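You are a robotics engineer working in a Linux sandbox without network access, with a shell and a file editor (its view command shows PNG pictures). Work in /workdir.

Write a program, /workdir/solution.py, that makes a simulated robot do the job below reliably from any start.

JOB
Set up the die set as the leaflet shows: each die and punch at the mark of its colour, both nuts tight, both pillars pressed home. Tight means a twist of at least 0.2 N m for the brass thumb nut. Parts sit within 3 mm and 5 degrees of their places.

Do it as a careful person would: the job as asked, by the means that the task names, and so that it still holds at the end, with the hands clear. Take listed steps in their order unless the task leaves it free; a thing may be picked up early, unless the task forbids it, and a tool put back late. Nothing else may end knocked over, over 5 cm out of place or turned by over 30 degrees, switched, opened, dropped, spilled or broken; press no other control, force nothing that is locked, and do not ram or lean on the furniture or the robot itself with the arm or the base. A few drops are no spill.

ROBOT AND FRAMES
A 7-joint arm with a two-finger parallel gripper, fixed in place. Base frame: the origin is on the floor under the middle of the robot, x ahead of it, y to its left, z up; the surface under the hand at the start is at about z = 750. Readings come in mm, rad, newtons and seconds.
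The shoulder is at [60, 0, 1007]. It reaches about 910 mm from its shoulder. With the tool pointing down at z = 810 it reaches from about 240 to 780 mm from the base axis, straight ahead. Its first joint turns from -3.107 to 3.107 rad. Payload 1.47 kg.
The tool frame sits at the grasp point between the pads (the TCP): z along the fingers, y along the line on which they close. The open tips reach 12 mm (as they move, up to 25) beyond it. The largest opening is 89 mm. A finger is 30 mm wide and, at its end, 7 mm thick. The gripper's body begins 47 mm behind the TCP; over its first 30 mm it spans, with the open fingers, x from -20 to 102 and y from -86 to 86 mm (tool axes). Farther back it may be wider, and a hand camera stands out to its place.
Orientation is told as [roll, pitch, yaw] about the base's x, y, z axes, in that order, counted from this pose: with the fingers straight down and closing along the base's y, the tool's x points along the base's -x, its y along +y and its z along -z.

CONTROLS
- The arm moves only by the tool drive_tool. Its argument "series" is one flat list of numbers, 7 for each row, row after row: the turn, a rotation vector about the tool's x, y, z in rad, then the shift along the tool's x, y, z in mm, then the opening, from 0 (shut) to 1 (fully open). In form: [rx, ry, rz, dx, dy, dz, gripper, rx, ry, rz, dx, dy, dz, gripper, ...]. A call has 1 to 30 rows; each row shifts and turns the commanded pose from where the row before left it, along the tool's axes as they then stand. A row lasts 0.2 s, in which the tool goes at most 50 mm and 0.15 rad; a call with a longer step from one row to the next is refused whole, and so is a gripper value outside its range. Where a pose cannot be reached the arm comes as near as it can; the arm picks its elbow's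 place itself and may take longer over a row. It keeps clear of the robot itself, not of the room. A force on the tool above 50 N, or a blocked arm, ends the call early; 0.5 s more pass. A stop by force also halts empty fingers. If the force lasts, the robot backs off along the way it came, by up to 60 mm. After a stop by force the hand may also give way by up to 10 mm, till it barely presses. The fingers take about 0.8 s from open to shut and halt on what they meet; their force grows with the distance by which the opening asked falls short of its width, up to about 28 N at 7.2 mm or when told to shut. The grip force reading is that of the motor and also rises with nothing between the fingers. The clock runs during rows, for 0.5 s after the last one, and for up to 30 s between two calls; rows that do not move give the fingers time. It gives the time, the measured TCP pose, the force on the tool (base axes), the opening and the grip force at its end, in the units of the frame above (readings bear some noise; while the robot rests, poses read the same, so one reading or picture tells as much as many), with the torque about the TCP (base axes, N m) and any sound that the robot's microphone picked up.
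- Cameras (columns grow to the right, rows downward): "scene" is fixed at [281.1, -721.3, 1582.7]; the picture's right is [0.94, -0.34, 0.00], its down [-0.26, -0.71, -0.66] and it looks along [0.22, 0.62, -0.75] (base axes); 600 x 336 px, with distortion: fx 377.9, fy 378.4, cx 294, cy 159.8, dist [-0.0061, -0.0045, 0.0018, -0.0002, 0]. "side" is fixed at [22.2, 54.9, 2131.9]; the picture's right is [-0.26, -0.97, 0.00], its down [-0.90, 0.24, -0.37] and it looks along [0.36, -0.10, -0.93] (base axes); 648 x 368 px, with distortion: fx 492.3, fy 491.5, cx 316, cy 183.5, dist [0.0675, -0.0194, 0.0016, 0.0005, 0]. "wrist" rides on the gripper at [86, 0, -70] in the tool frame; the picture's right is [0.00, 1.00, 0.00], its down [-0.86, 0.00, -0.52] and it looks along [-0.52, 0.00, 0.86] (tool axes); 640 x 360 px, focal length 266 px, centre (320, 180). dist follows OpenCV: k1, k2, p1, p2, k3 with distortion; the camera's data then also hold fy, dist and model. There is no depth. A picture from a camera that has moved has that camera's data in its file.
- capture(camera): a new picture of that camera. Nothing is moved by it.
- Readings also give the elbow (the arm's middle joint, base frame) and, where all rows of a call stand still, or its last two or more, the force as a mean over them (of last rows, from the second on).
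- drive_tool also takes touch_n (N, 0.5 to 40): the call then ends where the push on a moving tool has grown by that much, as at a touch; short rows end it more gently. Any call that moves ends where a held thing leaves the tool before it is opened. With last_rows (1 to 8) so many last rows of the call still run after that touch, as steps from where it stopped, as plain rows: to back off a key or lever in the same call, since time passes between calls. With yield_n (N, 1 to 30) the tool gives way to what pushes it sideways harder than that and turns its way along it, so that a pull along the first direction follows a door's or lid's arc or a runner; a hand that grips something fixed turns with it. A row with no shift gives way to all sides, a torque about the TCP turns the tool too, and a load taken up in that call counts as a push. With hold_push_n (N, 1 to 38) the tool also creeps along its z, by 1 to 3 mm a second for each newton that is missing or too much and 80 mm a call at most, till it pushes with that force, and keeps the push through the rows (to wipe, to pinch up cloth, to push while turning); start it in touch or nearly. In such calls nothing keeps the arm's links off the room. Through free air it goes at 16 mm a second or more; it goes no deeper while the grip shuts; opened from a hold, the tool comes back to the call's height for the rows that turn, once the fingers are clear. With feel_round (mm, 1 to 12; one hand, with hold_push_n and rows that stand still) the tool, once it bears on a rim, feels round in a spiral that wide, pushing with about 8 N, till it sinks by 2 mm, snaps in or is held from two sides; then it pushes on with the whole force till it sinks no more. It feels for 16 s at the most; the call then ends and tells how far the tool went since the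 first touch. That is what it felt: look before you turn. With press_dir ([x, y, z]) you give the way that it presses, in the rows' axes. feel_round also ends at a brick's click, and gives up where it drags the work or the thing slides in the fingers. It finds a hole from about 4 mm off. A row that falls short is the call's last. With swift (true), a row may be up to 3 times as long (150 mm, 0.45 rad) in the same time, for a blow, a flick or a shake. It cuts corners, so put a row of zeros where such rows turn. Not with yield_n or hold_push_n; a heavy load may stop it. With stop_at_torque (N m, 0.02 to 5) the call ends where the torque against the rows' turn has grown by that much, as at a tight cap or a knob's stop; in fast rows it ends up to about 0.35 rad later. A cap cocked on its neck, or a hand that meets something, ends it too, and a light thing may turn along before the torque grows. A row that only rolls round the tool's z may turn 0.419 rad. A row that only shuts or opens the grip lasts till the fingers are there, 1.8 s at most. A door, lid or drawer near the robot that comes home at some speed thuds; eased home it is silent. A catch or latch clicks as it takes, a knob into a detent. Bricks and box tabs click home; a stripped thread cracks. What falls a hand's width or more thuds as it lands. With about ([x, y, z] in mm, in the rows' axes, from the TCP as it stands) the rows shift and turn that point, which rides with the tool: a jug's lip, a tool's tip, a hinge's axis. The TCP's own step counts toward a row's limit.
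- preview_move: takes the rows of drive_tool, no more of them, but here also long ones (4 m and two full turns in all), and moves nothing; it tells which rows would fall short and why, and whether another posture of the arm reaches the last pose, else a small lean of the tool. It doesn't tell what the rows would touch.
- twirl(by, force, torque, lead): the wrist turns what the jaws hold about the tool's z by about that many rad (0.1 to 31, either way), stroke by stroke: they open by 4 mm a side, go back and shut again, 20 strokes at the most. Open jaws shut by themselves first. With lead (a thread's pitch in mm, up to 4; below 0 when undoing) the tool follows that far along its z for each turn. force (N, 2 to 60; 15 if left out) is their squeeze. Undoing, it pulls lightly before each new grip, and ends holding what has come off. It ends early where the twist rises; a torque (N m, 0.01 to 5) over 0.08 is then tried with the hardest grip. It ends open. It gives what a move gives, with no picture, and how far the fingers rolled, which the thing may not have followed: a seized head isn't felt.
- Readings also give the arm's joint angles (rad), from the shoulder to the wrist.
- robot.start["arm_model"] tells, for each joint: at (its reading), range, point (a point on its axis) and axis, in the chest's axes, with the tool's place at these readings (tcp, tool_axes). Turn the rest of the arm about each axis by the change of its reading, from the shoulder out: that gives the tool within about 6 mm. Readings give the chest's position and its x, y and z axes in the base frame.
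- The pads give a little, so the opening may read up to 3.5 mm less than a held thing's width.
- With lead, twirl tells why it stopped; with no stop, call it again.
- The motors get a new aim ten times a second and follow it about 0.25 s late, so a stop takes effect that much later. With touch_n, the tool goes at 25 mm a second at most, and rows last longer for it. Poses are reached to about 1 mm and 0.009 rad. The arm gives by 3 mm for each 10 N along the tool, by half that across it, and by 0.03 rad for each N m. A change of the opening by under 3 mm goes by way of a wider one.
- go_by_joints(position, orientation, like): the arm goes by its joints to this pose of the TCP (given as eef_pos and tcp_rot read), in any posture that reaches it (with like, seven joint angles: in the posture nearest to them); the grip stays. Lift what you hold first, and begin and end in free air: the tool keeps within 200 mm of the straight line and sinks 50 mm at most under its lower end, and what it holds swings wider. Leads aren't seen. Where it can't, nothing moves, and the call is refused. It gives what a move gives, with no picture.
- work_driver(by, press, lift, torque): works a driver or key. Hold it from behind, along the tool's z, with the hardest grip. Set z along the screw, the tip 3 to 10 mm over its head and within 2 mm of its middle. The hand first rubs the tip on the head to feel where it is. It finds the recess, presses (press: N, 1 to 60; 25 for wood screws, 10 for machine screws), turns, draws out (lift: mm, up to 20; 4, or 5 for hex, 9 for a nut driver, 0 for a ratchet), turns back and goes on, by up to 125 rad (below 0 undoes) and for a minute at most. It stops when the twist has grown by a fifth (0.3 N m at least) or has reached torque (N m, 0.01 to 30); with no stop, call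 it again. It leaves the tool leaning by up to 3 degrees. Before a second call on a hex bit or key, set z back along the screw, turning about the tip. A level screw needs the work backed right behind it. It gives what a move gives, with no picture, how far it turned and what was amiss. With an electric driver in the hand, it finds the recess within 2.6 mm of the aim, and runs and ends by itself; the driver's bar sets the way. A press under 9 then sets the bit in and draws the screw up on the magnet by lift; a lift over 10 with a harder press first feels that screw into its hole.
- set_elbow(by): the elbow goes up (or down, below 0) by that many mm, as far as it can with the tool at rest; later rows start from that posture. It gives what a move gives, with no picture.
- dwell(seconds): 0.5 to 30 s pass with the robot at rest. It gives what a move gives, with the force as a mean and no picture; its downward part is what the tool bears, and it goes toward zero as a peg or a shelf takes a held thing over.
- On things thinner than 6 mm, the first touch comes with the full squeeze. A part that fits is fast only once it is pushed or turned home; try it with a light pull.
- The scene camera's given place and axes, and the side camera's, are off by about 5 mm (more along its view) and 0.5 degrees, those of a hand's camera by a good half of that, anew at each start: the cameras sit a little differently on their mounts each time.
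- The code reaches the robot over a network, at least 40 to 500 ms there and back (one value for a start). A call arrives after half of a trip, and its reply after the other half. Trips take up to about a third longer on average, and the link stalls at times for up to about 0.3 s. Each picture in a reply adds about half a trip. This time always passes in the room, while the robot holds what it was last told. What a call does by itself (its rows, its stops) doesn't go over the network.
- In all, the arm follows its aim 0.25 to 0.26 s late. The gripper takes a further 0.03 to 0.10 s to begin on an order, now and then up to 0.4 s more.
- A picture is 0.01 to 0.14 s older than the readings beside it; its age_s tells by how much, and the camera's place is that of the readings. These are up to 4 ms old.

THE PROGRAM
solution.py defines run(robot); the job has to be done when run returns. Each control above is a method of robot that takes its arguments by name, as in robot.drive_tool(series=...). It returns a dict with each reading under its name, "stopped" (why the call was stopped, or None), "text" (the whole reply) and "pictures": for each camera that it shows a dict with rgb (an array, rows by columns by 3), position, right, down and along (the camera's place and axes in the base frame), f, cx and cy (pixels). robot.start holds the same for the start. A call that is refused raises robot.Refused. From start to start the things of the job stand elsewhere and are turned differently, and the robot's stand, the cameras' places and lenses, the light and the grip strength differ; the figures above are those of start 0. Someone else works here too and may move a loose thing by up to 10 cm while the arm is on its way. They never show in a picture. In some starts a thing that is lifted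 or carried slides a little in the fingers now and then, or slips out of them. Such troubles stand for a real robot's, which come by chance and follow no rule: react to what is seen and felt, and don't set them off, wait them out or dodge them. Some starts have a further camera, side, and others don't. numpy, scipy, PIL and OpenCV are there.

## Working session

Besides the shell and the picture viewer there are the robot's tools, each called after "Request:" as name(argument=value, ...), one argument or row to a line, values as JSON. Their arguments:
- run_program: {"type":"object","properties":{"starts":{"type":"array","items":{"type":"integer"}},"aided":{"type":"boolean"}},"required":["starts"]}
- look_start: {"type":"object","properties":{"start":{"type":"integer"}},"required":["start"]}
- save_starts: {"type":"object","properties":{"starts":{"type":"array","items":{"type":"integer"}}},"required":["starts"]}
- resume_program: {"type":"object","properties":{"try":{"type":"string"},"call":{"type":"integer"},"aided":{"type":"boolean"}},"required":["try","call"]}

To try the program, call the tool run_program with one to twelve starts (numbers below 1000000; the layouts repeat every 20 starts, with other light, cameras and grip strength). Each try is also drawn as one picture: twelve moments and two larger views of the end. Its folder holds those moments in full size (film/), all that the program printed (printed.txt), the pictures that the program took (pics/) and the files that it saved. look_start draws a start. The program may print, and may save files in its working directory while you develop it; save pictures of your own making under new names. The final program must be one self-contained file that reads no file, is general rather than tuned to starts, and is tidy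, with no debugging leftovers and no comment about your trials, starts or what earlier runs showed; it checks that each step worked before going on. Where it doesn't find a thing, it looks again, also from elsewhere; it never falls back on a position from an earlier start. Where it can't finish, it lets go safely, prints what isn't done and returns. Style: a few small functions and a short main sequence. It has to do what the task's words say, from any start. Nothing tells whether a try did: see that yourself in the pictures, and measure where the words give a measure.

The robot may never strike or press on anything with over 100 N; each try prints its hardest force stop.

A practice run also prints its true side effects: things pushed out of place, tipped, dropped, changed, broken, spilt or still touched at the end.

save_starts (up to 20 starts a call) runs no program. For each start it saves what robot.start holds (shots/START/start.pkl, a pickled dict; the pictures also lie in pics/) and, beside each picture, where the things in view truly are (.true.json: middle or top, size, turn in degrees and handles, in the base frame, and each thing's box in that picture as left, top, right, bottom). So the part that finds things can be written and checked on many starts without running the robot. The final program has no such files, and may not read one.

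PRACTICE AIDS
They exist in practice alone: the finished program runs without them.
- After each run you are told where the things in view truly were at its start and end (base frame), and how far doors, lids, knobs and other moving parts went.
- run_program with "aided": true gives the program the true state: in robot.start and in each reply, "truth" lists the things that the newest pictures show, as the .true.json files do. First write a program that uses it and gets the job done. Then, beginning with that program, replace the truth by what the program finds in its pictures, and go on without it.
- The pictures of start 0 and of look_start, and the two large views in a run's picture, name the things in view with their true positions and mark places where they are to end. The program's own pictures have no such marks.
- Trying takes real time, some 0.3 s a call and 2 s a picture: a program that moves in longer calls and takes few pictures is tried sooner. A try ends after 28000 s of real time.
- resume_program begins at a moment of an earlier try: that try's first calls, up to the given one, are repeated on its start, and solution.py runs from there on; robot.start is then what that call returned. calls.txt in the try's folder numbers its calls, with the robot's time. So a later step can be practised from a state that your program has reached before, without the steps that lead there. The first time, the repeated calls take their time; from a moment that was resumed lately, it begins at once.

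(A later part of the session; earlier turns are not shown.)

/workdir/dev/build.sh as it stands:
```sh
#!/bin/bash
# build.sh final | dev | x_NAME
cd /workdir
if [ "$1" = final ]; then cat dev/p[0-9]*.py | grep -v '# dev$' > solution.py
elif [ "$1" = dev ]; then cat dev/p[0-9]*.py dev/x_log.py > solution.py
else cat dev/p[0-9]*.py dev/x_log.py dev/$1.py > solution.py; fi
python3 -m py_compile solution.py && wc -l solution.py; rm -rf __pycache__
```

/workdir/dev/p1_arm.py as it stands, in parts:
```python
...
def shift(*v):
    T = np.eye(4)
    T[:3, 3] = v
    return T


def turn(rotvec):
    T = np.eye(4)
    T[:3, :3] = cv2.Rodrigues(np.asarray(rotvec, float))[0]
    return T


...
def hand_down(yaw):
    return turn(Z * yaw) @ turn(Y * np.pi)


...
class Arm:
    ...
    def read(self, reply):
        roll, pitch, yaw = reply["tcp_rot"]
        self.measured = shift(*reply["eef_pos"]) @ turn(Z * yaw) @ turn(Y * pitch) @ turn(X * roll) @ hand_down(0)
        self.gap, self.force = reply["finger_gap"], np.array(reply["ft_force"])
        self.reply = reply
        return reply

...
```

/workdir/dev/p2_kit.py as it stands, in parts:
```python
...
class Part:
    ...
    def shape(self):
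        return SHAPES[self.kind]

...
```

```bash
cd /workdir && cat dev/p3_see.py dev/p4_find.py
```

```text
# ---------------------------------------------------------------- seeing

CAMERA = shift(86.2, 0, -69.6) @ turn(-0.5434 * Y) @ turn(np.pi / 2 * Z)
STROKES = [np.uint8((abs(cells @ across) < 0.55) & (norm(cells, axis=2) < 25))
           for cells in [box(range(-25, 26), range(-25, 26), [0]).reshape(51, 51, 3)] for across in CIRCLE[:10]]


class View:
    """A picture of the hand camera, with one layer for each look."""

    def __init__(self, arm, picture):
        self.arm, self.layers = arm, self.split(np.asarray(picture["rgb"], np.float32))
        self.rgb = picture["rgb"]  # dev
        self.focal, self.centre = picture["f"], np.array([picture["cx"], picture["cy"]]) - 0.5
        self.given = np.eye(4)
        self.given[:3, :3] = Rotation.from_matrix(np.transpose([picture[k] for k in ("right", "down", "along")])).as_matrix()
        self.given[:3, 3] = arm.measured[:3, 3] - self.given[:3, :3] @ inv(CAMERA)[:3, 3]
        self.clear = self.beside_fingers(arm.gap)

    def beside_fingers(self, gap):
        clear = np.zeros_like(self.layers["dark"])
        clear[2:-2, 2:-2] = 1
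        for side, (near, far, thick) in product((1, -1), ((-0.7, 19, 9), (18, 41, 14), (39, 55, 21), (52, 66, 45))):
            corners = box((-15.7, 15.7), side * (gap / 2 + np.array([-0.7, thick])), tip_reach(gap) - np.array([near, far]))
            pixels = self.pixels(apply(inv(CAMERA @ self.arm.mount), corners))
            cv2.fillConvexPoly(clear, cv2.convexHull(pixels.round().astype(np.int32)), 0)
        return clear

    @staticmethod
    def split(rgb):
        grey = rgb.mean(2)
        plain = (np.ptp(rgb, axis=2) < 0.3 * grey) & (grey > 40) & (grey < 135)
        if plain.sum() > 5000:
            rgb = rgb / np.median(rgb[plain] / grey[plain, None], 0)
        hue = cv2.cvtColor(cv2.GaussianBlur(rgb, (0, 0), 0.6), cv2.COLOR_RGB2HSV)[..., 0]
        chroma = np.maximum(np.ptp(rgb, axis=2) - 0.17 * rgb.min(2) - 4, 0)
        layers = {"dark": 100 * np.log(280 / (cv2.GaussianBlur(grey, (0, 0), 0.5) + 25)), "light": rgb.max(2)}
        for name, middle in HUES.items():
            width, gain = (12, 1) if middle < 90 else (35, 1.6)
            layers[name] = gain * chroma * np.clip((width - abs((hue - middle + 180) % 360 - 180)) / 3, 0, 1)
        layers = {name: cv2.convertScaleAbs(layer) for name, layer in layers.items()}
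        smooth = cv2.medianBlur(layers["dark"], 3)
        layers["blot"] = smooth - np.max([cv2.morphologyEx(smooth, cv2.MORPH_OPEN, line) for line in STROKES], 0)
        return layers

    @property
    def pose(self):
        return inv(self.arm.kit) @ self.given @ self.arm.mount

    def pixels(self, local):
        return local[..., :2] / np.maximum(local[..., 2:], 1) * self.focal + self.centre

    def project(self, points):
        local = apply(inv(self.pose), points.reshape(-1, 3))
        return self.pixels(local).astype(np.float32).reshape(*points.shape[:-1], 2)

    def sees(self, point, colour):
        """Whether a thing there is in the picture and, if it may be brass, not white with glare."""
        ring = self.project(point + 10 * CIRCLE)
        glare = colour == "yellow" and np.mean(sample(self.layers["dark"], ring) < 12) > 0.25
        return sample(self.clear, ring).mean() > 0.7 and not glare

    def mask(self, colour, pixels):
        """How surely these pixels show the colour, from 0 to 1."""
        if colour == "dark":
            return np.minimum(sample(self.layers["blot"], pixels) / 35, 1)
        return np.minimum(sample(self.layers[colour], pixels) / (0.3 * sample(self.layers["light"], pixels) + 8), 1)


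def sample(layer, pixels):
    values = cv2.remap(layer, pixels.reshape(len(pixels), -1, 2), None, cv2.INTER_LINEAR)
    return values.reshape(pixels.shape[:-1]).astype(np.float32)


def outline(shape, T, view):
    """The edge samples that the view can see: their places, the ways across them, their looks."""
    eye = apply(inv(T), view.pose[:3, 3])[0]
    sight = unit(eye - shape.points)
    wall, face = (shape.outs * sight).sum(1), (shape.faces * sight).sum(1)
    shown = np.flatnonzero(np.where(shape.side, abs(wall) < 0.087 * norm(sight[:, :2], axis=1),
                                    np.where(shape.rim, (wall > 0) != (face > 0), face > 0.35)))
    points, sight = shape.points[shown], sight[shown]
    across = unit(np.cross(sight, shape.tangents[shown]))
    across *= np.sign((across * (shape.outs + shape.faces * shape.rim[:, None])[shown]).sum(1))[:, None]
    rays = points[:, None] + sight[:, None] * np.array([2, 4, 7, 11, 16, 22, 29, 38])[:, None]
    world = apply(T, rays)
    hidden = world[..., 2] < GROUND.under(world) - 3
    for radius, low, high, _ in shape.drums:
        hidden |= (norm(rays[..., :2], axis=2) < radius - 0.6) & (abs(rays[..., 2] - (low + high) / 2) < (high - low) / 2 - 0.6)
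    points, across = apply(T, points), across @ T[:3, :3].T
    ends = view.project(points[:, None] + across[:, None] * np.array([-1.5, 1.5])[:, None])
    keep = ~hidden.any(1) & (sample(view.clear, ends).min(1) > 0)
    return points[keep], across[keep], shape.looks[shown][keep]


def find_edges(shape, colour, T, view, span):
    """For each visible sample: how far across it the picture's edge lies, how plain that is (0 to 1), its weight."""
    points, across, looks = outline(shape, T, view)
    offsets, plain = np.zeros((2, len(points)))
    steps = np.linspace(-span, span, 31)
    pixel = norm(points - view.pose[:3, 3], axis=1)[:, None] / view.focal
    for look in set(looks):
        which = np.flatnonzero(looks == look)
        inner, outer = (view.project(points[which, None] + across[which, None] * (steps + side * pixel[which])[..., None])
                        for side in ((1.2, -1.2) if look == "bare" else (-1.2, 1.2)))
        name = {"colour": colour, "bare": colour, "steel": "dark", "brass": "dark"}.get(look, look)
        inside = sample(view.layers[name], inner)
        drop = (inside - sample(view.layers[name], outer)) * sample(view.clear, inner) * sample(view.clear, outer)
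        drop = abs(drop) if look in ("steel", "brass") else np.maximum(drop, 0)
        best = np.argmax(drop * np.exp(-(steps / span) ** 2), 1)
        rows = np.arange(len(which))
        peak = drop[rows, best]
        near = np.maximum(drop - 0.7 * peak[:, None], 1e-9) * (abs(steps - steps[best, None]) < 2 * pixel[which])
        offsets[which] = near @ steps / near.sum(1)
        plain[which] = np.minimum(peak / (16 if name == "dark" else 0.3 * inside[rows, best] + 8), 1)
    return points, across, offsets, plain, np.where(np.isin(looks, ("steel", "brass")) & (colour != "dark"), 0.3, 1)


# The ways in which a fit may move, one to a row: so far along, and about, x, y and z.
FREE = np.diag([20.0, 20, 20, 1, 1, 1])
UNTILTED, LEVEL = FREE[[0, 1, 2, 5]], FREE[[0, 1, 5]]


def solve(rows, offsets, weights, play, span):
    """The small motion, within the given play, that explains the offsets."""
    rows, amounts = rows @ play.T, np.zeros(len(play))
    for scale in (1, 0.5, 0.25):
        weighted = rows.T * weights / (1 + ((offsets - rows @ amounts) / (scale * span)) ** 2) ** 2
        amounts = np.linalg.solve(weighted @ rows + span ** 2 * np.eye(len(play)), weighted @ offsets)
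    return amounts @ play


def fit(shape, colour, T, views, play=FREE, spans=(7, 5, 4, 3, 2, 2)):
    """Moves pose T till the shape's edges lie on the pictures'; gives it with the share that do."""
    for span in spans:
        found = [find_edges(shape, colour, T, view, span) for view in views]
        if sum(len(edges[0]) for edges in found) < 12:
            return T, 0.0
        points, across, offsets, plain, weights = map(np.concatenate, zip(*found))
        middle = points.mean(0)
        rows = np.hstack([across, np.cross(points - middle, across)])
        motion = solve(rows, offsets, plain * weights, play, span)
        T = shift(*middle + motion[:3]) @ turn(motion[3:]) @ shift(*-middle) @ T
    return T, np.average(plain * np.exp(-(offsets - rows @ motion) ** 2), weights=weights)


def find_marks(view):
    """The kit's pose in the present frame, and the marks' colours in the order of POCKETS."""
    grid = np.stack(np.meshgrid(np.arange(-300, 300), np.arange(-450, 450), [0], indexing="ij"), -1)[:, :, 0]
    grid = grid + view.pose[:3, 3] * (1, 1, 0) + BASE_TOP * Z
    spots = []
    for colour in COLOURS:
        flat = view.mask(colour, view.project(grid)) > 0.5
        _, _, stats, middles = cv2.connectedComponentsWithStats(flat.astype(np.uint8))
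        spots.append([grid[0, 0, :2] + m[::-1] for s, m in zip(stats, middles) if 180 < s[4] < 560])
    for row in map(np.array, product(*spots)):
        order = np.argsort(-row[:, 1])
        along = unit(row[order[0]] - row[order[3]])
        if abs(row[order] - row.mean(0) - np.outer(POCKETS, along)).max() < 3:
            kit = shift(*row.mean(0), 0) @ turn(Z * np.arctan2(-along[0], along[1])) @ shift(38, 0, 0)
            return kit, [COLOURS[i] for i in order]
    return None, None


def base_shape(colours):
    return Shape([], [(13.5, y, BASE_TOP, "dark") for y in POCKETS] + [(8, y, BASE_TOP, "dark") for y in PILLAR_HOLES], None,
                 [(0, 0, BASE_TOP, 48, 140, "steel")] + [(-38, y, BASE_TOP, 7, 12, c) for y, c in zip(POCKETS, colours)])


def calibrate(arm, base, views):
    """Fits the kit's frame and the camera's mount together; gives the share of edges that fit."""
    play = np.diag([20, 20, 20, 0, 0, 1, 8, 8, 8, 0.03, 0.03, 0.03])
    for span in (7, 5, 3, 2, 1.5, 1.5):
        found = [find_edges(base, None, np.eye(4), view, span) for view in views]
        rows = []
        for view, (points, across, *_) in zip(views, found):
            R, eye = view.pose[:3, :3], view.pose[:3, 3]
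            rows.append(np.hstack([across, np.cross(points, across), -across @ R, -np.cross(points - eye, across) @ R]))
        rows, (_, _, offsets, plain, _) = np.vstack(rows), map(np.concatenate, zip(*found))
        motion = solve(rows, offsets, plain, play, span)
        arm.kit = arm.kit @ shift(*motion[:3]) @ turn(motion[3:6])
        arm.mount = arm.mount @ shift(*motion[6:9]) @ turn(motion[9:])
    return float(np.mean(plain * np.exp(-(offsets - rows @ motion) ** 2)))


# ---------------------------------------------------------------- finding the parts

def table_grid(step, heights):
    return np.stack(np.meshgrid(np.arange(-430, 200, step), np.arange(-480, 600, step), heights, indexing="ij"), -1)


def blend(views, grid, reading):
    """The mean over the views of a reading at the grid's points, with the nearer views counting more."""
    total, weight = 0, 0.1
    for view in views:
        pixels = view.project(grid)
        trust = sample(view.clear, pixels) * np.minimum(330 / norm(grid - view.pose[:3, 3], axis=-1), 1) ** 6
        total, weight = total + trust * reading(view, pixels), weight + trust
    return total / weight


def find_lumps(views, colour, relief):
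    """The places at which the views agree on a lump of this colour above the relief, plainest first."""
    grid = table_grid(4, np.arange(2, 100, 4))
    mask = blend(views, grid, lambda view, pixels: view.mask(colour, pixels))
    lump, spots = ndimage.gaussian_filter(mask ** 3 * relief.free(grid), (1.8, 1.8, 1.2), mode="constant"), []
    while len(spots) < 14 and lump.max() > 0.03:
        spots.append(grid[np.unravel_index(lump.argmax(), lump.shape)])
        lump[norm(grid[:, :, 0, :2] - spots[-1][:2], axis=2) < 22] = 0
    return spots


def find_bars(views, half_x, half_y, relief):
    """Poses of level rectangles of this size, above the relief, along whose sides the views agree on edges."""
    heights, found = (10, 21, 32, 45), []
    grid = table_grid(2, heights)

    def slopes(view, pixels):
        flat = sample(view.layers["dark"], pixels)
        slope = sum(way * np.gradient(flat, axis=axis) for axis, way in enumerate((1, 1j)))
        return slope ** 2 / (abs(slope) ** 2 + 36)
    edges = blend(views, grid, slopes) * relief.free(grid)
    ticks = np.arange(-640, 640, 2)
    square = box(ticks, ticks, [0]).reshape(len(ticks), -1, 3)
    for angle in np.radians(np.arange(0, 180, 2)):
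        turned = apply(turn(Z * angle), square)
        cells = np.float32((turned - grid[0, 0, 0])[..., 1::-1] / 2)
        for level, height in enumerate(heights):
            aligned = sample(np.float32((edges[..., level] * np.exp(-2j * angle)).real), cells)
            sides = cv2.dilate(cv2.blur(aligned, (half_y, 1)), np.ones((3, 1)))
            ends = cv2.dilate(cv2.blur(-aligned, (1, half_x)), np.ones((1, 7)))
            score = (np.minimum(np.roll(sides, half_x // 2, 0), np.roll(sides, -half_x // 2, 0))
                     + 0.2 * (np.roll(ends, half_y // 2, 1) + np.roll(ends, -half_y // 2, 1)))
            for _ in range(3):
                i, j = np.unravel_index(score.argmax(), score.shape)
                found.append((score[i, j], shift(*turned[i, j, :2], height) @ turn(Z * angle)))
                cv2.circle(score, (int(j), int(i)), 20, 0, -1)
    bars = []
    for _, T in sorted(found, key=lambda f: -f[0])[:300]:
        if all(norm((T - B)[:3, 3]) > 9 or abs(T[:3, 0] @ B[:3, 1]) > 0.1 for B in bars):
            bars.append(T)
    return bars[:25]


def overlap(shape, colour, T, views):
    """How well the part's coloured silhouette and the pictures' patches of that colour cover each other."""
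    both = either = 1e-9
    for view in views:
        eye, middle = apply(inv(T), view.pose[:3, 3])[0], view.project(apply(T, shape.head * Z))[0]
        scale = view.focal / norm(eye - shape.head * Z) / 2
        patches = [(radius, (low, high), look != "steel") for radius, low, high, look in shape.drums]
        patches = patches if eye[2] > shape.neck else patches[::-1]
        if eye[2] > shape.height and "bare" in shape.looks:
            patches.append((8, [shape.height], False))
        drawn = np.zeros((96, 96), np.uint8)
        for radius, ends, coloured in patches:
            rims = view.project(apply(T, np.vstack([radius * CIRCLE + z * Z for z in ends])))
            cv2.fillConvexPoly(drawn, cv2.convexHull(np.int32((rims - middle) / scale + 48.5)), int(coloured))
        pixels = np.float32((np.indices((96, 96)).T - 48) * scale + middle)
        near, mask = cv2.dilate(drawn, np.ones((17, 17))) * sample(view.clear, pixels), view.mask(colour, pixels) > 0.6
        both, either = both + (near * (drawn & mask)).sum(), either + (near * (drawn | mask)).sum()
    return both / (either + 1)


def resting_poses(shape, spot):
    """The ways in which a round part rests on a level surface, with its head's middle at the spot."""
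    lying = [turn(Z * a) @ turn(Y * (np.pi / 2 - shape.lying_tilt)) for a in np.arange(12 // (1 + shape.reversible)) * np.pi / 6]
    standing = [np.eye(4)] + [turn(Y * np.pi)] * (not shape.reversible)
    return [shift(*spot) @ T @ shift(0, 0, -shape.head) for T in standing + lying]


def unlikely(shape, T):
    """A penalty for a pose that floats in the air or is sunk into the kit."""
    points = apply(T, shape.points)
    above = points[:, 2] - GROUND.under(points)
    return 0.1 * (above.min() > 5) + 0.1 * (points[:, 2].min() < -4) + 0.5 * np.mean(above[shape.points[:, 2] > shape.neck] < -3)


def best_fit(shape, colour, guesses, views):
    """The best fit from these level poses, as (score, pose). Resting flat on board or table is favoured."""
    def rated(bonus, T, score):
        if not shape.long:
            score += (0.25 if colour == "dark" else 0.5) * (overlap(shape, colour, T, views) ** 2 - score)
        return score + bonus - unlikely(shape, T), T
    head, found = apply(guesses[0], shape.head * Z)[0], [(0, guesses[0])]
    views = sorted((v for v in views if v.sees(head, colour)), key=lambda v: norm(v.pose[:3, 3] - head))[:4]
    rough = [rated(0, *fit(shape, colour, T, views, UNTILTED, (7, 5, 3))) for T in guesses if len(views) > 1]
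    for _, T in sorted(rough, key=lambda f: -f[0])[:3]:
        found.append(rated(0, *fit(shape, colour, T, views, FREE, (12, 9) * bool(shape.slab) + (7, 5, 4, 3, 2, 2))))
        found.append(rated(0.02, *fit(shape, colour, T, views, UNTILTED, (3, 2, 2))))
        T = found[-1][1]
        for rise in (-shape.lowest(T), BOARD - shape.lowest(T)):
            if abs(rise) < 4:
                found.append(rated(0.05, *fit(shape, colour, shift(0, 0, rise) @ T, views, LEVEL, (3, 2, 2))))
    return max(found, key=lambda f: f[0])
```

```bash
cd /workdir && cat dev/p5_plan.py dev/p6_cell.py
```

```text
# ---------------------------------------------------------------- planning

@lru_cache(64)
def hand_points(gap):
    """Points of the fingers (close together) and of the rest of the hand, in the tool's frame."""
    def steps(a, b):
        return np.linspace(a, b, int(abs(b - a) / 12) + 2)
    fingers = [box(np.linspace(-15, 15, 7), side * (gap / 2 + np.linspace(0, thick, 3)), [tip_reach(gap) - back])
               for side in (1, -1) for back in range(0, 56, 3)
               for thick in [7.5 if back < 18 else 12.5 if back < 39 else 19]]
    knuckles = box(steps(-18, 18), steps(-gap / 2 - 40, gap / 2 + 40), (-33, -55, -75))
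    camera = apply(CAMERA, box(steps(-14, 14), steps(-14, 14), (2, -12, -26)))
    rod, plug = np.linspace((40, 0, -115), (80, 0, -80), 6), box((-53, -42), steps(-22, 22), steps(-82, -132))
    barrel = [CIRCLE * ((38, 54, 0) if z > -190 else 60) + (6, 0, z) for z in steps(-85, -300)]
    return np.vstack(fingers), np.vstack([knuckles, camera, rod, plug, *barrel])


class Room:
    """Rates tool poses by the arm's strain and by how near the hand comes to things."""

    def __init__(self, arm, parts):
        self.arm, self.relief = arm, Relief(parts)
        self.grown = {r: cv2.dilate(self.relief.top, cv2.getStructuringElement(cv2.MORPH_ELLIPSE, (2 * r + 1,) * 2))
                      for r in (1, 2, 4, 7, 14)}

    def headroom(self, points, radius):
        return (points[..., 2] - self.grown[radius][self.relief.cells(points)]).min(-1)

    def rate(self, tools, gap, level=True):
        """What each tool pose costs. Level jaws, which can come down round a part, may be asked for."""
        lean, roll = np.arccos(np.clip(-tools[:, 2, 2], -1, 1)), abs(tools[:, 2, 1]) * level
        cost = ramp(lean, 0.5, 1.15) + ramp(roll, 0, 0.33)
        if np.isinf(cost).all():
            return cost
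        cost += self.arm.strain(np.array([tools, shift(0, 0, 100) @ tools])).max(0) + 0.03 * (1 - tools[:, 0, 0])
        possible = np.isfinite(cost)
        fingers, body = (apply(tools[possible], points) for points in hand_points(gap))
        cost[possible] += (ramp(-self.headroom(fingers, 1), -3, -1.2) + ramp(-self.headroom(body, 7), -12, -3)
                           + sum(0.7 * (self.headroom(fingers, r) < 1) for r in (2, 4, 7))
                           + 0.7 * (self.headroom(body, 14) < 3))
        return cost

    def roomy_spot(self, near):
        """A level place on the board or the table, well away from everything, not far from a point."""
        spots = box(range(-290, -90, 10), range(-300, 340, 10), [0])
        spots[:, 2] = self.relief.under(spots)
        bumps = cv2.morphologyEx(self.relief.top, cv2.MORPH_GRADIENT, np.ones((3, 3)))
        space = ndimage.distance_transform_edt((bumps == 0) & (self.relief.top <= BOARD))[self.relief.cells(spots)]
        return shift(*spots[np.argmax(np.minimum(space, 60) - 0.05 * norm(spots - near, axis=1) + 0.03 * spots[:, 0])])

    def raised(self, T, height):
        """The way up from pose T to this height; past 100 mm it draws in as far as the arm needs."""
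        rise = max(0, height - T[2, 3])
        inward = -unit((self.arm.kit @ T)[:3, 3] * (1, 1, 0))
        tops = np.array([shift(*inward * draw + rise * Z) @ T for draw in range(0, 150, 10)])
        return [shift(0, 0, min(rise, 100)) @ T, tops[np.isfinite(self.arm.strain(tops)).argmax()]]

    def route(self, A, B, points):
        """The way up from A, and down to B, that takes these points of the hand well over everything."""
        for height in range(80, 400, 15):
            up, down = self.raised(A, height), self.raised(B, height)[::-1]
            across = inv(self.arm.kit) @ glide(self.arm.kit @ up[1], self.arm.kit @ down[0], 10)
            swept = apply(np.array([up[1], *across]), points)
            if self.headroom(swept, 14).min() > 16 and swept[..., 2].min() > 80:
                break
        return up, down


def side_grasps(shape):
    """Grasps across the part's width, as (cost, the tool's pose in the part's frame, width)."""
    low, high = (0, 12) if shape.slab else (shape.neck, shape.height)
    middle, reach = 7 if shape.slab else shape.head, tip_reach(shape.width)
    for pitch, x, depth in product(np.radians(np.arange(-180, 180, 5)), (0, 5, -5, 10, -10), (0, 2, 4, 6, 8, 11)):
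        G = shift(0, 0, middle) @ hand_down(0) @ turn(Y * pitch) @ shift(-x, 0, depth - reach)
        line = apply(inv(G), np.outer(np.arange(low + 0.25, high, 0.5), Z))
        held = 0.5 * np.sum((abs(line[:, 0]) < 14) & (line[:, 2] < reach - 1))
        if held >= 5:
            yield 1.5 * max(0, 1 - held / min(high - low, 27 if shape.long else 15)) + abs(pitch) + abs(x) / 20 + depth / 200, G, shape.width


def end_grasps(shape):
    """Grasps of a lying part by its two faces."""
    for x, depth in product((0, 5, -5, 10, -10), (0, 3, 6)):
        G = shift(0, 0, shape.height / 2) @ turn(X * np.pi / 2) @ shift(-x, 0, depth - tip_reach(shape.height))
        yield 3 + abs(x) / 20 - depth / 10, G, shape.height


def twirl_grasp(shape):
    yield 0, shift(0, 0, shape.head) @ hand_down(0) @ shift(0, 0, 2 - tip_reach(shape.width)), shape.width


@dataclass
class Plan:
    cost: float
    take: np.ndarray
    leave: np.ndarray
    grasp: np.ndarray
    width: float


def plan(room, part, goals, grasps):
    """The best way to take the part and to leave it at one of the goals, or None."""
    shape, best, limit = part.shape, None, np.inf
    spins = np.array([turn(Z * a) for a in np.radians((90, 270) if shape.slab else np.arange(0, 360, 10))])
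    pose = part.pose if shape.slab else part.pose @ turn(Z * np.arctan2(part.pose[2, 1], part.pose[2, 0]))
    starts = [pose] + [pose @ shift(0, 0, shape.height) @ turn(Y * np.pi)] * shape.reversible
    starts, ends = (np.vstack([T @ spins for T in poses]) for poses in (starts, goals))
    for cost, G, width in sorted(grasps, key=lambda grasp: grasp[0]):
        if cost < limit:
            take = room.rate(starts @ G, width + 7)
            if cost + take.min() < limit:
                leave = room.rate(ends @ G, width + 5)
                if cost + take.min() + leave.min() < limit:
                    limit = cost + take.min() + leave.min()
                    best = Plan(limit, starts[take.argmin()] @ G, ends[leave.argmin()] @ G, G, width)
    return best


def plan_seating(room, part):
    return plan(room, part, [part.goal], (twirl_grasp if part.kind == "nut" else side_grasps)(part.shape))


def plan_stopover(room, part):
    """A way to bring the part to a roomy place: upright if that can be done, else on its side."""
    shape, spot = part.shape, room.roomy_spot(part.head)
    holes = {"punch": RACK_HOLES, "pillar": STAND_HOLES}.get(part.kind)
    standing = [shift(x, y, BOARD) for x, y in holes if room.headroom(np.array([[x, y, 40]]), 14) > 0] if holes else [spot]
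    lying = [turn(X * side * (np.pi / 2 - shape.lying_tilt)) for side in (1, -1)]
    lying = [spot @ shift(0, 0, -shape.lowest(T)) @ T for T in lying]
    found = standing and plan(room, part, standing, side_grasps(shape))
    if not found and not shape.slab:
        found = plan(room, part, lying, [*side_grasps(shape), *(() if shape.long else end_grasps(shape))])
    return found


# ---------------------------------------------------------------- looking round

PLAIN, DOUBTFUL = 0.7, 0.45


def apart(shape, A, B):
    """How far two poses of a part differ, at the worse of its two ends."""
    ends = np.outer((1, -1), shape.slab[1] * Y) if shape.slab else np.outer((0, 1), shape.height * Z)
    a, b = apply(A, ends), apply(B, ends)
    return min(norm(a - c, axis=1).max() for c in [b] + [b[::-1]] * bool(shape.slab or shape.reversible))


class Bench:
    """The arm, the parts and what is known of where they are."""

    def __init__(self, robot):
        self.arm, self.parts = Arm(robot), []

    def others(self, *without):
        return [p for p in self.parts if p not in without and p.pose is not None]

    def travel(self, goal, room, load=np.zeros((0, 3))):
        arm = self.arm
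        up, down = room.route(arm.wanted, goal, np.vstack([*hand_points(round(max(arm.gap, arm.opening))), load]))
        if not arm.move(*up, down[0], step=25 if len(load) else 40):
            raise Trouble("the arm was stopped on its way")
        arm.mind_posture()
        if not arm.move(*down, goal, step=20, touch_n=12 if len(load) else None):
            raise Trouble("the arm was stopped on its way down")

    def snap(self):
        return View(self.arm, self.arm.robot.capture(camera="wrist")["pictures"]["wrist"])

    def look(self, point, distance, outward=0.0, leftward=0.0, roll=0.0):
        """A view of the point from above, slanting as asked, or from as near there as the arm can get."""
        room = Room(self.arm, self.others())
        x, y, _ = apply(self.arm.kit, np.array(point))[0] - SHOULDER
        ahead = np.arctan2(y, x)
        upright = hand_down(np.pi + ahead + roll) @ turn(0.36 * Y) @ CAMERA
        upright[:3, 3] = 0
        choices = box(range(0, 200, 20), np.arange(-0.8, 1.3, 0.1), [0])
        slants = unit(Z + np.outer(outward - choices[:, 1], heading(ahead)) + leftward * heading(ahead + np.pi / 2))
        tools = np.array([shift(*point + (distance + back) * slant) @ swing(Z, slant) @ upright @ inv(CAMERA)
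                          for back, slant in zip(choices[:, 0], slants)])
        cost = abs(choices) @ (0.02, 5, 0) + room.rate(shift(0, 0, -25) @ tools, 10, level=False)
        if np.isinf(cost.min()):
            raise Trouble("the place is out of sight")
        self.arm.opening = 10
        self.travel(tools[cost.argmin()], room)
        return self.snap()

    def overview(self, offset=0):
        rows = ((70, 0, range(-360, 500, 160)), (-100, 0.1, range(440, -400, -200)), (-250, 0.3, range(-300, 500, 170)))
        return [self.look(np.array([x - offset / 2, y + offset, 0]), 300, slant) for x, slant, ys in rows for y in ys]

    def close_views(self, point, colour, distance=200):
        views = []
        for slant in ((0.1, 0.5), (-0.5, 0), (0.1, -0.5), (0.5, 0), (-0.4, -0.5), (-0.4, 0.5)):
            if sum(view.sees(point, colour) for view in views) < 3:
                views.append(self.look(point, distance, *slant))
        return views

    def find_kit(self):
        """Finds the base by its marks and measures it; gives the marks' colours and views of the whole table."""
        arm = self.arm
        arm.home()
        for x, y, slant in ((0, 0, 0), (0, 150, 0.2), (0, -150, 0.2), (-120, 0, 0.3), (80, 0, -0.2)):
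            view = self.look(np.array([x, y, 0]), 370, slant)
            kit, colours = find_marks(view)
            if colours:
                break
        else:
            raise Trouble("the die base is not to be seen")
        arm.kit = arm.kit @ kit
        self.parts = [Part("pillar", "dark", None, shift(x, y, BOARD)) for x, y in STAND_HOLES]
        ways = ((0.3, 0, 0), (-0.1, -0.3, -1.9), (-0.3, 0, 0), (-0.1, 0.3, 1.9))
        views = [view] + [self.look(np.array([-38, 0, BASE_TOP]), 200, *way) for way in ways] + self.overview()
        score = calibrate(arm, base_shape(colours), views)
        log("kit", arm.kit[:3, 3], rotvec(arm.kit) * 1000, colours, round(score, 2))  # dev
        if score < DOUBTFUL:
            raise Trouble("the die base could not be measured")
        return colours, views

    def locate_round(self, parts, views):
        """Shares out the lumps of one colour among these parts, after a closer look at those in doubt."""
        def fits(spot, views):
            return {kind: best_fit(SHAPES[kind], colour, resting_poses(SHAPES[kind], spot), views) for kind in {p.kind for p in parts}}

        def ranked(spots):
            """Best first, without the poor ones and those that repeat a better one."""
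            kept = []
            for found in sorted(spots, key=lambda found: -max(score for score, _ in found.values())):
                kind = max(found, key=lambda kind: found[kind][0])
                score, head = found[kind][0], apply(found[kind][1], SHAPES[kind].head * Z)[0]
                if score > 0.3 and all(norm(head - other) > 18 for _, other, _ in kept):
                    kept.append((score > PLAIN and sum(s > score - 0.12 for s, _ in found.values()) == 1, head, found))
            return kept
        colour = parts[0].colour
        lumps = find_lumps(views, colour, Relief(self.others(*parts)))[:len(parts) + (12 if colour == "dark" else 3)]
        spots = ranked([fits(lump, views) for lump in lumps])[:len(parts) + 2]
        log("  lumps", colour, [(h.round().tolist(), {k: round(float(s), 2) for k, (s, _) in f.items()}) for _, h, f in spots])  # dev
        checked = [found for plain, _, found in spots if plain]
        for plain, head, _ in spots:
            if not plain and sum(max(s for s, _ in found.values()) > 0.58 for *_, found in ranked(checked)) < len(parts):
                checked.append(fits(head, self.close_views(head, colour)))
                log("   close", head.round(), {k: round(float(s), 2) for k, (s, _) in checked[-1].items()})  # dev
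        spots = [found for *_, found in ranked(checked)]
        scores = np.array([[found[part.kind][0] for found in spots] for part in parts])
        for i, j in zip(*linear_sum_assignment(scores, maximize=True)):
            if scores[i, j] > max(DOUBTFUL, scores[:, j].max() - 0.1):
                parts[i].pose = spots[j][parts[i].kind][1]

    def locate_long(self, part, views):
        """Finds a plate or a pillar by its long sides; a pillar is first sought in its stand."""
        shape, relief = part.shape, Relief(self.others(part))
        if shape.slab:
            guesses = [T @ shift(0, 0, -12) for T in find_bars(views, *shape.slab[:2], relief)]
        else:
            for x, y in STAND_HOLES:
                score, T = best_fit(shape, "dark", [shift(x, y, BOARD)], views)
                if score > DOUBTFUL and relief.free(np.array([x, y, 100])):
                    part.pose = T
                    return
            guesses = [T @ turn(X * side * np.pi / 2) @ shift(0, 0, -54) for T in find_bars(views, 7, 54, relief) for side in (1, -1)]
        score, T = max((best_fit(shape, "dark", [T], views) for T in guesses), key=lambda f: f[0])
        log("  bar", part, round(score, 2), T[:3, 3])  # dev
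        if score > DOUBTFUL:
            part.pose = T

    def locate(self, views):
        """Looks in these views for every part whose place is unknown."""
        lost = [part for part in self.parts if part.pose is None]
        for part in lost:
            if part.shape.long:
                self.locate_long(part, views)
        for colour in (*HUES, "dark"):
            parts = [part for part in lost if part.colour == colour and not part.shape.long]
            if parts:
                self.locate_round(parts, views)

    def inspect(self, part):
        """Measures the part from close by; if it is not where it was, searches round there, then everywhere."""
        shape, last = part.shape, np.zeros(3)
        for search in (lambda: self.close_views(last * (1, 1, 0), "dark", 300), self.overview, lambda: self.overview(60), None):
            if part.pose is not None:
                last, views = part.head, self.close_views(part.head, part.colour)
                guesses = [part.pose @ swing(Z, part.pose[2, :3]), part.pose] if shape.long else resting_poses(shape, last)
                score, part.pose = best_fit(shape, part.colour, guesses, views)
                log_pose(self, part, f"inspect {score:.2f}")  # dev
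                if score > DOUBTFUL:
                    return
            part.pose = None
            if search:
                self.locate(search())
        raise Trouble("it is not to be found")
```

```bash
cd /workdir && cat dev/p7_job.py dev/x_log.py; cat dev/off.py dev/data.py dev/sim.py; cat tmp/t4.py tmp/t11.py
```

```text
# ---------------------------------------------------------------- handling

TIGHT = 0.3


def drawn_back(tool, distance):
    """The tool's pose moved up, in the plane of its pads."""
    return shift(*distance * unit(Z - tool[2, 1] * tool[:3, 1])) @ tool


def holding(arm, width):
    return arm.opening == 0 and -4 < arm.gap - width < 2.5


def seen_in_hand(bench, part, held):
    """The part's pose in the tool's frame as one picture shows it, and how well that fits."""
    tool = bench.arm.pose
    play = np.array([[*8 * tool[:3, 0], 0, 0, 0], [*8 * tool[:3, 2], 0, 0, 0], [0, 0, 0, *0.5 * tool[:3, 1]]])
    T, score = fit(part.shape, part.colour, tool @ held, [bench.snap()], play, (6, 4, 3, 2, 1.5, 1.5))
    return inv(tool) @ T, score


def pick(bench, room, part, plan):
    """Grips the part; gives its pose in the tool's frame."""
    arm = bench.arm
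    arm.opening = plan.width + 7
    bench.travel(drawn_back(plan.take, 45), Room(arm, bench.others()))
    T, score = fit(part.shape, part.colour, part.pose, [bench.snap()], LEVEL)
    log("  before grip", round(score, 2), (T - part.pose)[:3, 3])  # dev
    if score < 0.25 or apart(part.shape, T, part.pose) > 3.5:
        raise Trouble("it has moved")
    arm.move(drawn_back(plan.take, 30), step=8, rest=0)
    arm.move(plan.take, step=4, touch_n=5)
    log_arm(arm, "at take", plan.take)  # dev
    if norm((arm.pose - plan.take)[:3, 3]) > 3:
        raise Trouble("the fingers met something")
    arm.grip(0)
    log_arm(arm, "gripped", plan.take)  # dev
    if not holding(arm, plan.width):
        arm.grip(plan.width + 7)
        raise Trouble("the grip missed")
    return inv(plan.grasp @ shift(*(inv(plan.take) @ arm.pose)[:3, 3] * (1, 0, 1)))


def carry(bench, room, part, plan, held):
    """Takes the gripped part to just above its place; gives the tool's pose for leaving it there."""
    arm, shape, end = bench.arm, part.shape, plan.leave @ inv(plan.grasp)
    before, _ = seen_in_hand(bench, part, held)
    log_held(bench, part, held, before, _)  # dev
    depth = room.grown[2][room.relief.cells(apply(end, shape.points))].max() - shape.lowest(end)
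    try:
        if not arm.move(shift(0, 0, 30) @ arm.wanted, step=8):
            raise Trouble("it did not come up")
        bench.travel(shift(0, 0, depth + 25) @ plan.leave, room, apply(held, shape.points[::3]))
    finally:
        part.pose = arm.pose @ held
    after, score = seen_in_hand(bench, part, before)
    log_held(bench, part, held, after, score)  # dev
    leave = end @ inv(held)
    arm.move(shift(0, 0, depth + 3) @ leave, step=4, rest=0, touch_n=5)
    return leave


def seat(arm, part, leave):
    """Lowers the held part till it bears, feeling for the way in if it stands on a rim."""
    proud = 10 if part.kind == "nut" else 2.5
    arm.move(shift(0, 0, -6) @ leave, step=2.5, touch_n=5)
    log_arm(arm, "down", leave)  # dev
    if arm.pose[2, 3] - leave[2, 3] > proud:
        arm.press(10, feel=4)
        log_arm(arm, "felt", leave)  # dev
    if part.kind == "pillar":
        arm.press(18)
        log_arm(arm, "pressed", leave)  # dev
        arm.move(shift(0, 0, 2) @ arm.wanted, rest=3)
        log_arm(arm, "pulled", leave)  # dev
        arm.press(18)
        log_arm(arm, "pressed", leave)  # dev
    return arm.pose[2, 3] - leave[2, 3] < proud


def tighten(arm):
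    for _ in range(6):
        stopped = arm.read(arm.robot.twirl(by=25, lead=1.25, torque=TIGHT))["stopped"]
        arm.aim, arm.opening = arm.measured, arm.gap
        log_arm(arm, "twirl", np.eye(4))  # dev
        if stopped:
            return "torque asked for" in stopped
    return False


def transfer(bench, part, plan):
    """Carries out a plan. A part that won't go in is put back where it was."""
    arm, room = bench.arm, Room(bench.arm, bench.others(part))
    log_plan(part, plan)  # dev
    held = pick(bench, room, part, plan)
    went_in = seat(arm, part, carry(bench, room, part, plan, held))
    part.pose = arm.pose @ held
    if not went_in and holding(arm, plan.width):
        arm.move(shift(0, 0, 30) @ arm.wanted, step=8)
        bench.travel(shift(0, 0, 40) @ plan.take, room, apply(held, part.shape.points[::3]))
        arm.move(plan.take, step=3, touch_n=5)
        part.pose = arm.pose @ held
    final = went_in and apart(part.shape, plan.leave @ inv(plan.grasp), part.goal) < 1
    if final and part.kind == "nut":
        went_in = tighten(arm)
    else:
        arm.grip(plan.width + 5)
    arm.move(drawn_back(arm.wanted, 20), step=5, rest=0)
    arm.move(drawn_back(arm.wanted, 35), step=12)
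    if not went_in:
        raise Trouble("it would not go in")
    if final:
        T, score = fit(part.shape, part.colour, part.goal, [bench.snap()], LEVEL)
        part.pose = T  # dev
        log_pose(bench, part, f"after {score:.2f}")  # dev
        part.pose, part.done = part.goal, True


def advance(bench, part):
    """Brings the part to its place, or else to where it can be gripped better."""
    bench.inspect(part)
    room = Room(bench.arm, bench.others(part))
    plan = plan_seating(room, part) or plan_stopover(room, part)
    if not plan:
        raise Trouble("there is no room to grip it")
    transfer(bench, part, plan)


def do_step(bench, parts):
    """Works at the parts of one step, the awkward ones first, till all are in place or the tries run out."""
    troubles, parts = dict.fromkeys(parts, 0), sorted(parts, key=lambda p: p.pose is None or p.pose[2, 2] > 0.9)
    for _ in range(6 + 3 * len(parts)):
        if all(part.done for part in parts):
            return
        part = min((p for p in parts if not p.done), key=lambda p: troubles[p] // 2)
        try:
            advance(bench, part)
        except (Trouble, bench.arm.robot.Refused) as trouble:
            print(f"{part}: {trouble}")
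            log("TROUBLE", part, trouble)  # dev
            log_arm(bench.arm, "trouble", np.eye(4))  # dev
            troubles[part] += 1
            bench.arm.move(drawn_back(bench.arm.wanted, 40), step=10)
    if not all(part.done for part in parts):
        raise Trouble("too many tries")


def run(robot):
    bench = Bench(robot)
    try:
        colours, views = bench.find_kit()
        steps = leaflet(colours)
        bench.parts = [part for step in steps for part in step]
        bench.locate(views)
        views.clear()
        for step in steps:
            do_step(bench, step)
        print("The die set is put together.")
    except Trouble as trouble:
        print(f"Stopped: {trouble}. Not done:", ", ".join(str(part) for part in bench.parts if not part.done))
    bench.look(np.array([-100, 0, 0]), 380)

import pickle,time
LOG=open('log.txt','a')
np.set_printoptions(precision=1,suppress=True,linewidth=200)
T0=time.time()
def log(*a): print(*a,file=LOG,flush=True)
TRUTH=[]
def _snap(self):
    r=self.arm.robot.capture(camera="wrist"); TRUTH[:]=r.get('truth',[]); _snap.n+=1
    return View(self.arm,r["pictures"]["wrist"])
_snap.n=0
Bench.snap=_snap
def _true(b,part,T):
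    c=apply(T,Z*{'guide plate':8}.get(part.kind,part.shape.height/2))[0]
    L=[(apply(inv(b.arm.kit),np.array(t['centre']))[0]-c,t) for t in TRUTH if part.kind in t['name']]
    tilt=round(np.degrees(np.arccos(T[2,2].clip(-1,1))))
    if not L: return f'tilt {tilt}'
    e,t=min(L,key=lambda l:norm(l[0])); return f'tilt {tilt} true{e} {t["tilt"]}'
def log_pose(b,part,tag): log(f'[{b.arm.reply["t"]:.0f}s p{_snap.n} cpu{time.process_time():.0f} wall{time.time()-T0:.0f}]',part,tag,part.pose[:3,3],_true(b,part,part.pose))
def log_held(b,part,held,seen,score):
    h=Z*part.shape.head
    log(f'  in hand p{_snap.n} {score:.2f}',(apply(seen,h)-apply(held,h))[0],'rot',np.degrees(rotvec(seen@inv(held))[1]).round(1),'gap',b.arm.gap,'|',_true(b,part,b.arm.pose@held))
def log_arm(a,tag,ref):
    r=a.reply; log('  ',tag,r['t'],(a.pose-ref)[:3,3],'F',np.array(r.get('mean force',a.force)),'gap',a.gap,(r['stopped'] or '')[:70],[l for l in r['text'].split('\n') if l.startswith(('heard','fingers rolled','the tool'))] or '')
def log_plan(part,p): log('  plan %.1f'%p.cost,'w',p.width,'pitch',np.degrees(np.arccos(-p.grasp[2,2])).round(),'lean',*[np.degrees(np.arccos(-T[2,2].clip(-1,1))).round() for T in (p.take,p.leave)],'to',(p.leave@inv(p.grasp))[:3,3],(p.leave@inv(p.grasp))[2,2].round(1))
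import glob,time
exec(compile(''.join(open(f).read() for f in sorted(glob.glob('/workdir/dev/p[0-9]*.py'))),'/workdir/solution.py','exec'))
from data import *
log=print
class Fake(Arm):
    def __init__(s): s.kit=shift(620,0,750); s.mount=np.eye(4)
def setup(s):
    d=D[s]; a=Fake(); V=[]
    for tag,p,rd in d['V']:
        a.read(rd); v=View(a,p); v.tag=tag; V.append(v)
    kit,cols=find_marks(V[0]); a.kit=a.kit@kit; k0=a.kit[:3,3]-d['kit'][:3,3]
    sc=calibrate(a,base_shape(cols),[v for v in V if v.tag in('first','cal','survey')])
    return a,V,(k0,cols,sc)
import pickle,glob,numpy as np,cv2
from PIL import Image
np.set_printoptions(precision=2,suppress=True,linewidth=170)
FILES={int(f.split('start')[1].split('/')[0]):f for f in sorted(glob.glob('/workdir/runs/0[1-9]*/data.pkl'))}
class _D(dict):
    def __missing__(s,k):
        s.clear(); s[k]=pickle.load(open(FILES[k],'rb')); return s[k]
D=_D()
def grid(ims,out,cols):
    ims=list(ims)
    while len(ims)%cols: ims.append(np.zeros_like(ims[0]))
    Image.fromarray(np.vstack([np.hstack(ims[i:i+cols]) for i in range(0,len(ims),cols)])).save(out)
# kinematic dummy robot for syntax / geometry checks
import numpy as np,pickle,cv2
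from scipy.spatial.transform import Rotation as Ro
class Dummy:
    class Refused(Exception): pass
    def __init__(s):
        s.T=np.diag([-1.,1,-1,1]); s.T[:3,3]=400,0,1060; s.gap=88; s.start=s.rep(); s.rows=0; s.calls=0
    def rep(s): return dict(eef_pos=list(s.T[:3,3]),tcp_rot=list(Ro.from_matrix(s.T[:3,:3]@np.diag([-1,1,-1])).as_euler('xyz')),finger_gap=s.gap,ft_force=[0,0,0],stopped=None,text='')
    def go_by_joints(s,position,orientation,like):
        s.T[:3,3]=position; s.T[:3,:3]=Ro.from_euler('xyz',orientation).as_matrix()@np.diag([-1,1,-1]); return s.rep()
    def drive_tool(s,series,**k):
        R=np.reshape(series,(-1,7)); assert 1<=len(R)<=30; s.calls+=1
        for r in R:
            assert np.linalg.norm(r[:3])<=.15 and np.linalg.norm(r[3:6])<=50
            S=np.eye(4); S[:3,:3]=Ro.from_rotvec(r[:3]).as_matrix(); S[:3,3]=r[3:6]; s.T=s.T@S; s.gap=r[6]*88.8; s.rows+=1
        return s.rep()
import sys; sys.path.insert(0,'dev')
import off
from off import *
def play(a,steps):
    P=[p for st in steps for p in st]; out=[]
    for st in steps:
        todo=sorted(st,key=lambda p:p.pose[2,2]>.9); fails=0
        while todo and fails<8:
            p=todo[0]; room=Room(a,[q for q in P if q is not p]); t=time.time()
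            pl=plan_seating(room,p); final=bool(pl); pl=pl or plan_stopover(room,p)
            if not pl: out.append(f'NONE {p} {p.head.round()} {p.pose[:3,2]}'); todo=todo[1:]+todo[:1]; fails+=3; continue
            lean=[round(np.degrees(np.arccos(-T[2,2].clip(-1,1)))) for T in (pl.grasp,pl.take,pl.leave)]
            if pl.cost>3 or not final or time.time()-t>4: out.append(f'{p} {pl.cost:.1f} w{pl.width} {lean} {"" if final else "STOP"+str((pl.leave@inv(pl.grasp))[[0,1,2],[3,3,2]].round())} {time.time()-t:.0f}s')
            p.pose=pl.leave@inv(pl.grasp); fails+=not final
            if final: todo.pop(0)
        for p in todo: p.pose=p.goal; out.append(f'FAILED {p}')
    return out
if __name__=='__main__':
  for s in sys.argv[1:]:
    kit,S=pickle.load(open(f'tmp/lay{s}.pkl','rb')); a=Fake(); a.kit=kit; t0=time.time()
    print(s,' | '.join(play(a,[[Part(*p) for p in st] for st in S])),round(time.time()-t0),flush=True)
import sys; sys.path.insert(0,'dev')
import off
from off import *
off.log=lambda *a:None
for s in map(int,sys.argv[1:]):
    a,V,(_,cols,sc)=setup(s); t0=time.time()
    b=Bench.__new__(Bench); b.arm=a; steps=leaflet(cols); b.parts=[p for st in steps for p in st]; n=[]
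    b.close_views=lambda p,c:(n.append(c),V)[1]
    b.locate(V[:21]); print('start',s,round(sc,2),n,round(time.time()-t0))
    for t in D[s]['truth']:
        c=apply(inv(a.kit),np.array(t['centre']))[0]
        L=[(norm(apply(p.pose,Z*{'guide plate':8}.get(p.kind,p.shape.height/2))[0]-c),np.degrees(np.arccos(p.pose[2,2].clip(-1,1)))) for p in b.parts if str(p) in t['name'] and p.pose is not None]
        if not L or min(L)[0]>2 or abs(min(L)[1]-t['tilt'])>4: print('   off',t['name'],c.round(),t['tilt'],np.array(min(L)) if L else None)
    print('   ',[(str(p),p.pose is not None and (p.pose[:3,3].round().tolist(),round(float(p.pose[2,2]),2))) for p in b.parts if p.kind in('nut','pillar')])
    pickle.dump((a.kit,[[(p.kind,p.colour,p.goal,p.pose) for p in st] for st in steps]),open(f'tmp/lay{s%20}.pkl','wb'))
```

```bash
cd /workdir && python3 - <<'E'
import re
s=open('dev/p5_plan.py').read()
s=s.replace("G = shift(0, 0, middle) @ hand_down(0) @ turn(Y * pitch)","G = shift(0, 0, middle) @ hand_down(np.pi / 2) @ turn(Y * pitch)")
s=s.replace("np.radians((90, 270) if shape.slab else np.arange(0, 360, 10))","np.radians(range(0, 360, 180 if shape.slab else 10))")
open('dev/p5_plan.py','w').write(s)
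E
export OMP_NUM_THREADS=1; (python3 tmp/t4.py 1 9 12 & python3 tmp/t4.py 4 8 15; wait); ls runs; ls tmp | head -80
```

```text
4 nut 1.2 w25.4 [15, 15, 15] STOP[-130. -280.    1.] 1s 10
1 yellow die 5.5 w24.8 [65, 27, 65] STOP[-260.  190.    1.] 2s | red punch 9.4 w23.4 [50, 30, 50]  1s 11
8 nut 1.2 w25.4 [20, 20, 20] STOP[-130. -280.    1.] 1s 10
9 sleeve 1.5 w21.6 [70, 20, 20] STOP[-120.  330.    0.] 2s | sleeve 3.7 w21.6 [30, 60, 30] STOP[-130.  320.    1.] 4s | red punch 7.5 w23.4 [55, 26, 55]  1s 14
15 yellow die 2.0 w24.8 [110, 20, 20] STOP[-260.  180.    0.] 2s | yellow die 3.1 w24.8 [30, 60, 30] STOP[-260.  160.    1.] 2s | green die 6.6 w24.8 [65, 27, 65] STOP[-260.  330.    1.] 2s | nut 0.8 w25.4 [15, 15, 15] STOP[-130. -280.    1.] 0s | sleeve 1.6 w21.6 [75, 18, 15] STOP[-260.  330.    0.] 3s | sleeve 4.2 w21.6 [65, 25, 65] STOP[-260.  330.    1.] 3s 22
12 green die 6.8 w24.8 [65, 34, 65] STOP[-260.  330.    1.] 2s | sleeve 2.5 w21.6 [65, 30, 25] STOP[-120.  280.    0.] 3s | sleeve 3.9 w21.6 [65, 25, 65] STOP[-120.  280.    1.] 3s | sleeve 2.5 w21.6 [70, 20, 20] STOP[-130.  310.    0.] 3s | sleeve 4.3 w21.6 [65, 25, 65] STOP[-130.  300.    1.] 3s | red punch 7.9 w23.4 [60, 21, 60]  1s 21
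002_start1
003_start0
004_start0
005_start0
005_start3
006_start0
007_start7
008_start13
008_start14
008_start17
008_start18
008_start19
008_start2
008_start3
008_start5
008_start6
008_start8
009_start2
010_start20
010_start21
010_start22
010_start23
010_start24
010_start25
010_start26
010_start27
010_start28
010_start29
011_start20
011_start26
011_start28
012_start26
013_start26
014_start26
014_start28
014_start30
014_start31
014_start32
014_start33
014_start34
014_start35
014_start36
014_start37
014_start38
014_start39
a.png
b.png
c.py
cal.py
he0.npy
j.py
j2.py
kin.py
lay0.pkl
lay1.pkl
lay11.pkl
lay12.pkl
lay14.pkl
lay15.pkl
lay16.pkl
lay17.pkl
lay18.pkl
lay19.pkl
lay2.pkl
lay3.pkl
lay4.pkl
lay5.pkl
lay6.pkl
lay7.pkl
lay8.pkl
lay9.pkl
log.txt
o.py
o1.txt
o2.py
o2.txt
o3.py
sp.py
sum.py
sum.txt
t1.py
t10.py
t11.py
t2.py
t3.py
t4.py
t5.py
t6.py
t7.py
t8.py
t9.py
v.py
v2.py
v3.py
w0.png
w10.png
```

View /workdir/start0/pics/000_scene.png

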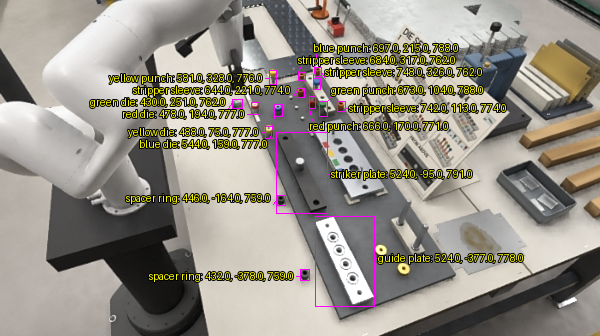

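```bash
cd /workdir && dev/build.sh dev
```

```text
1106 solution.py
```

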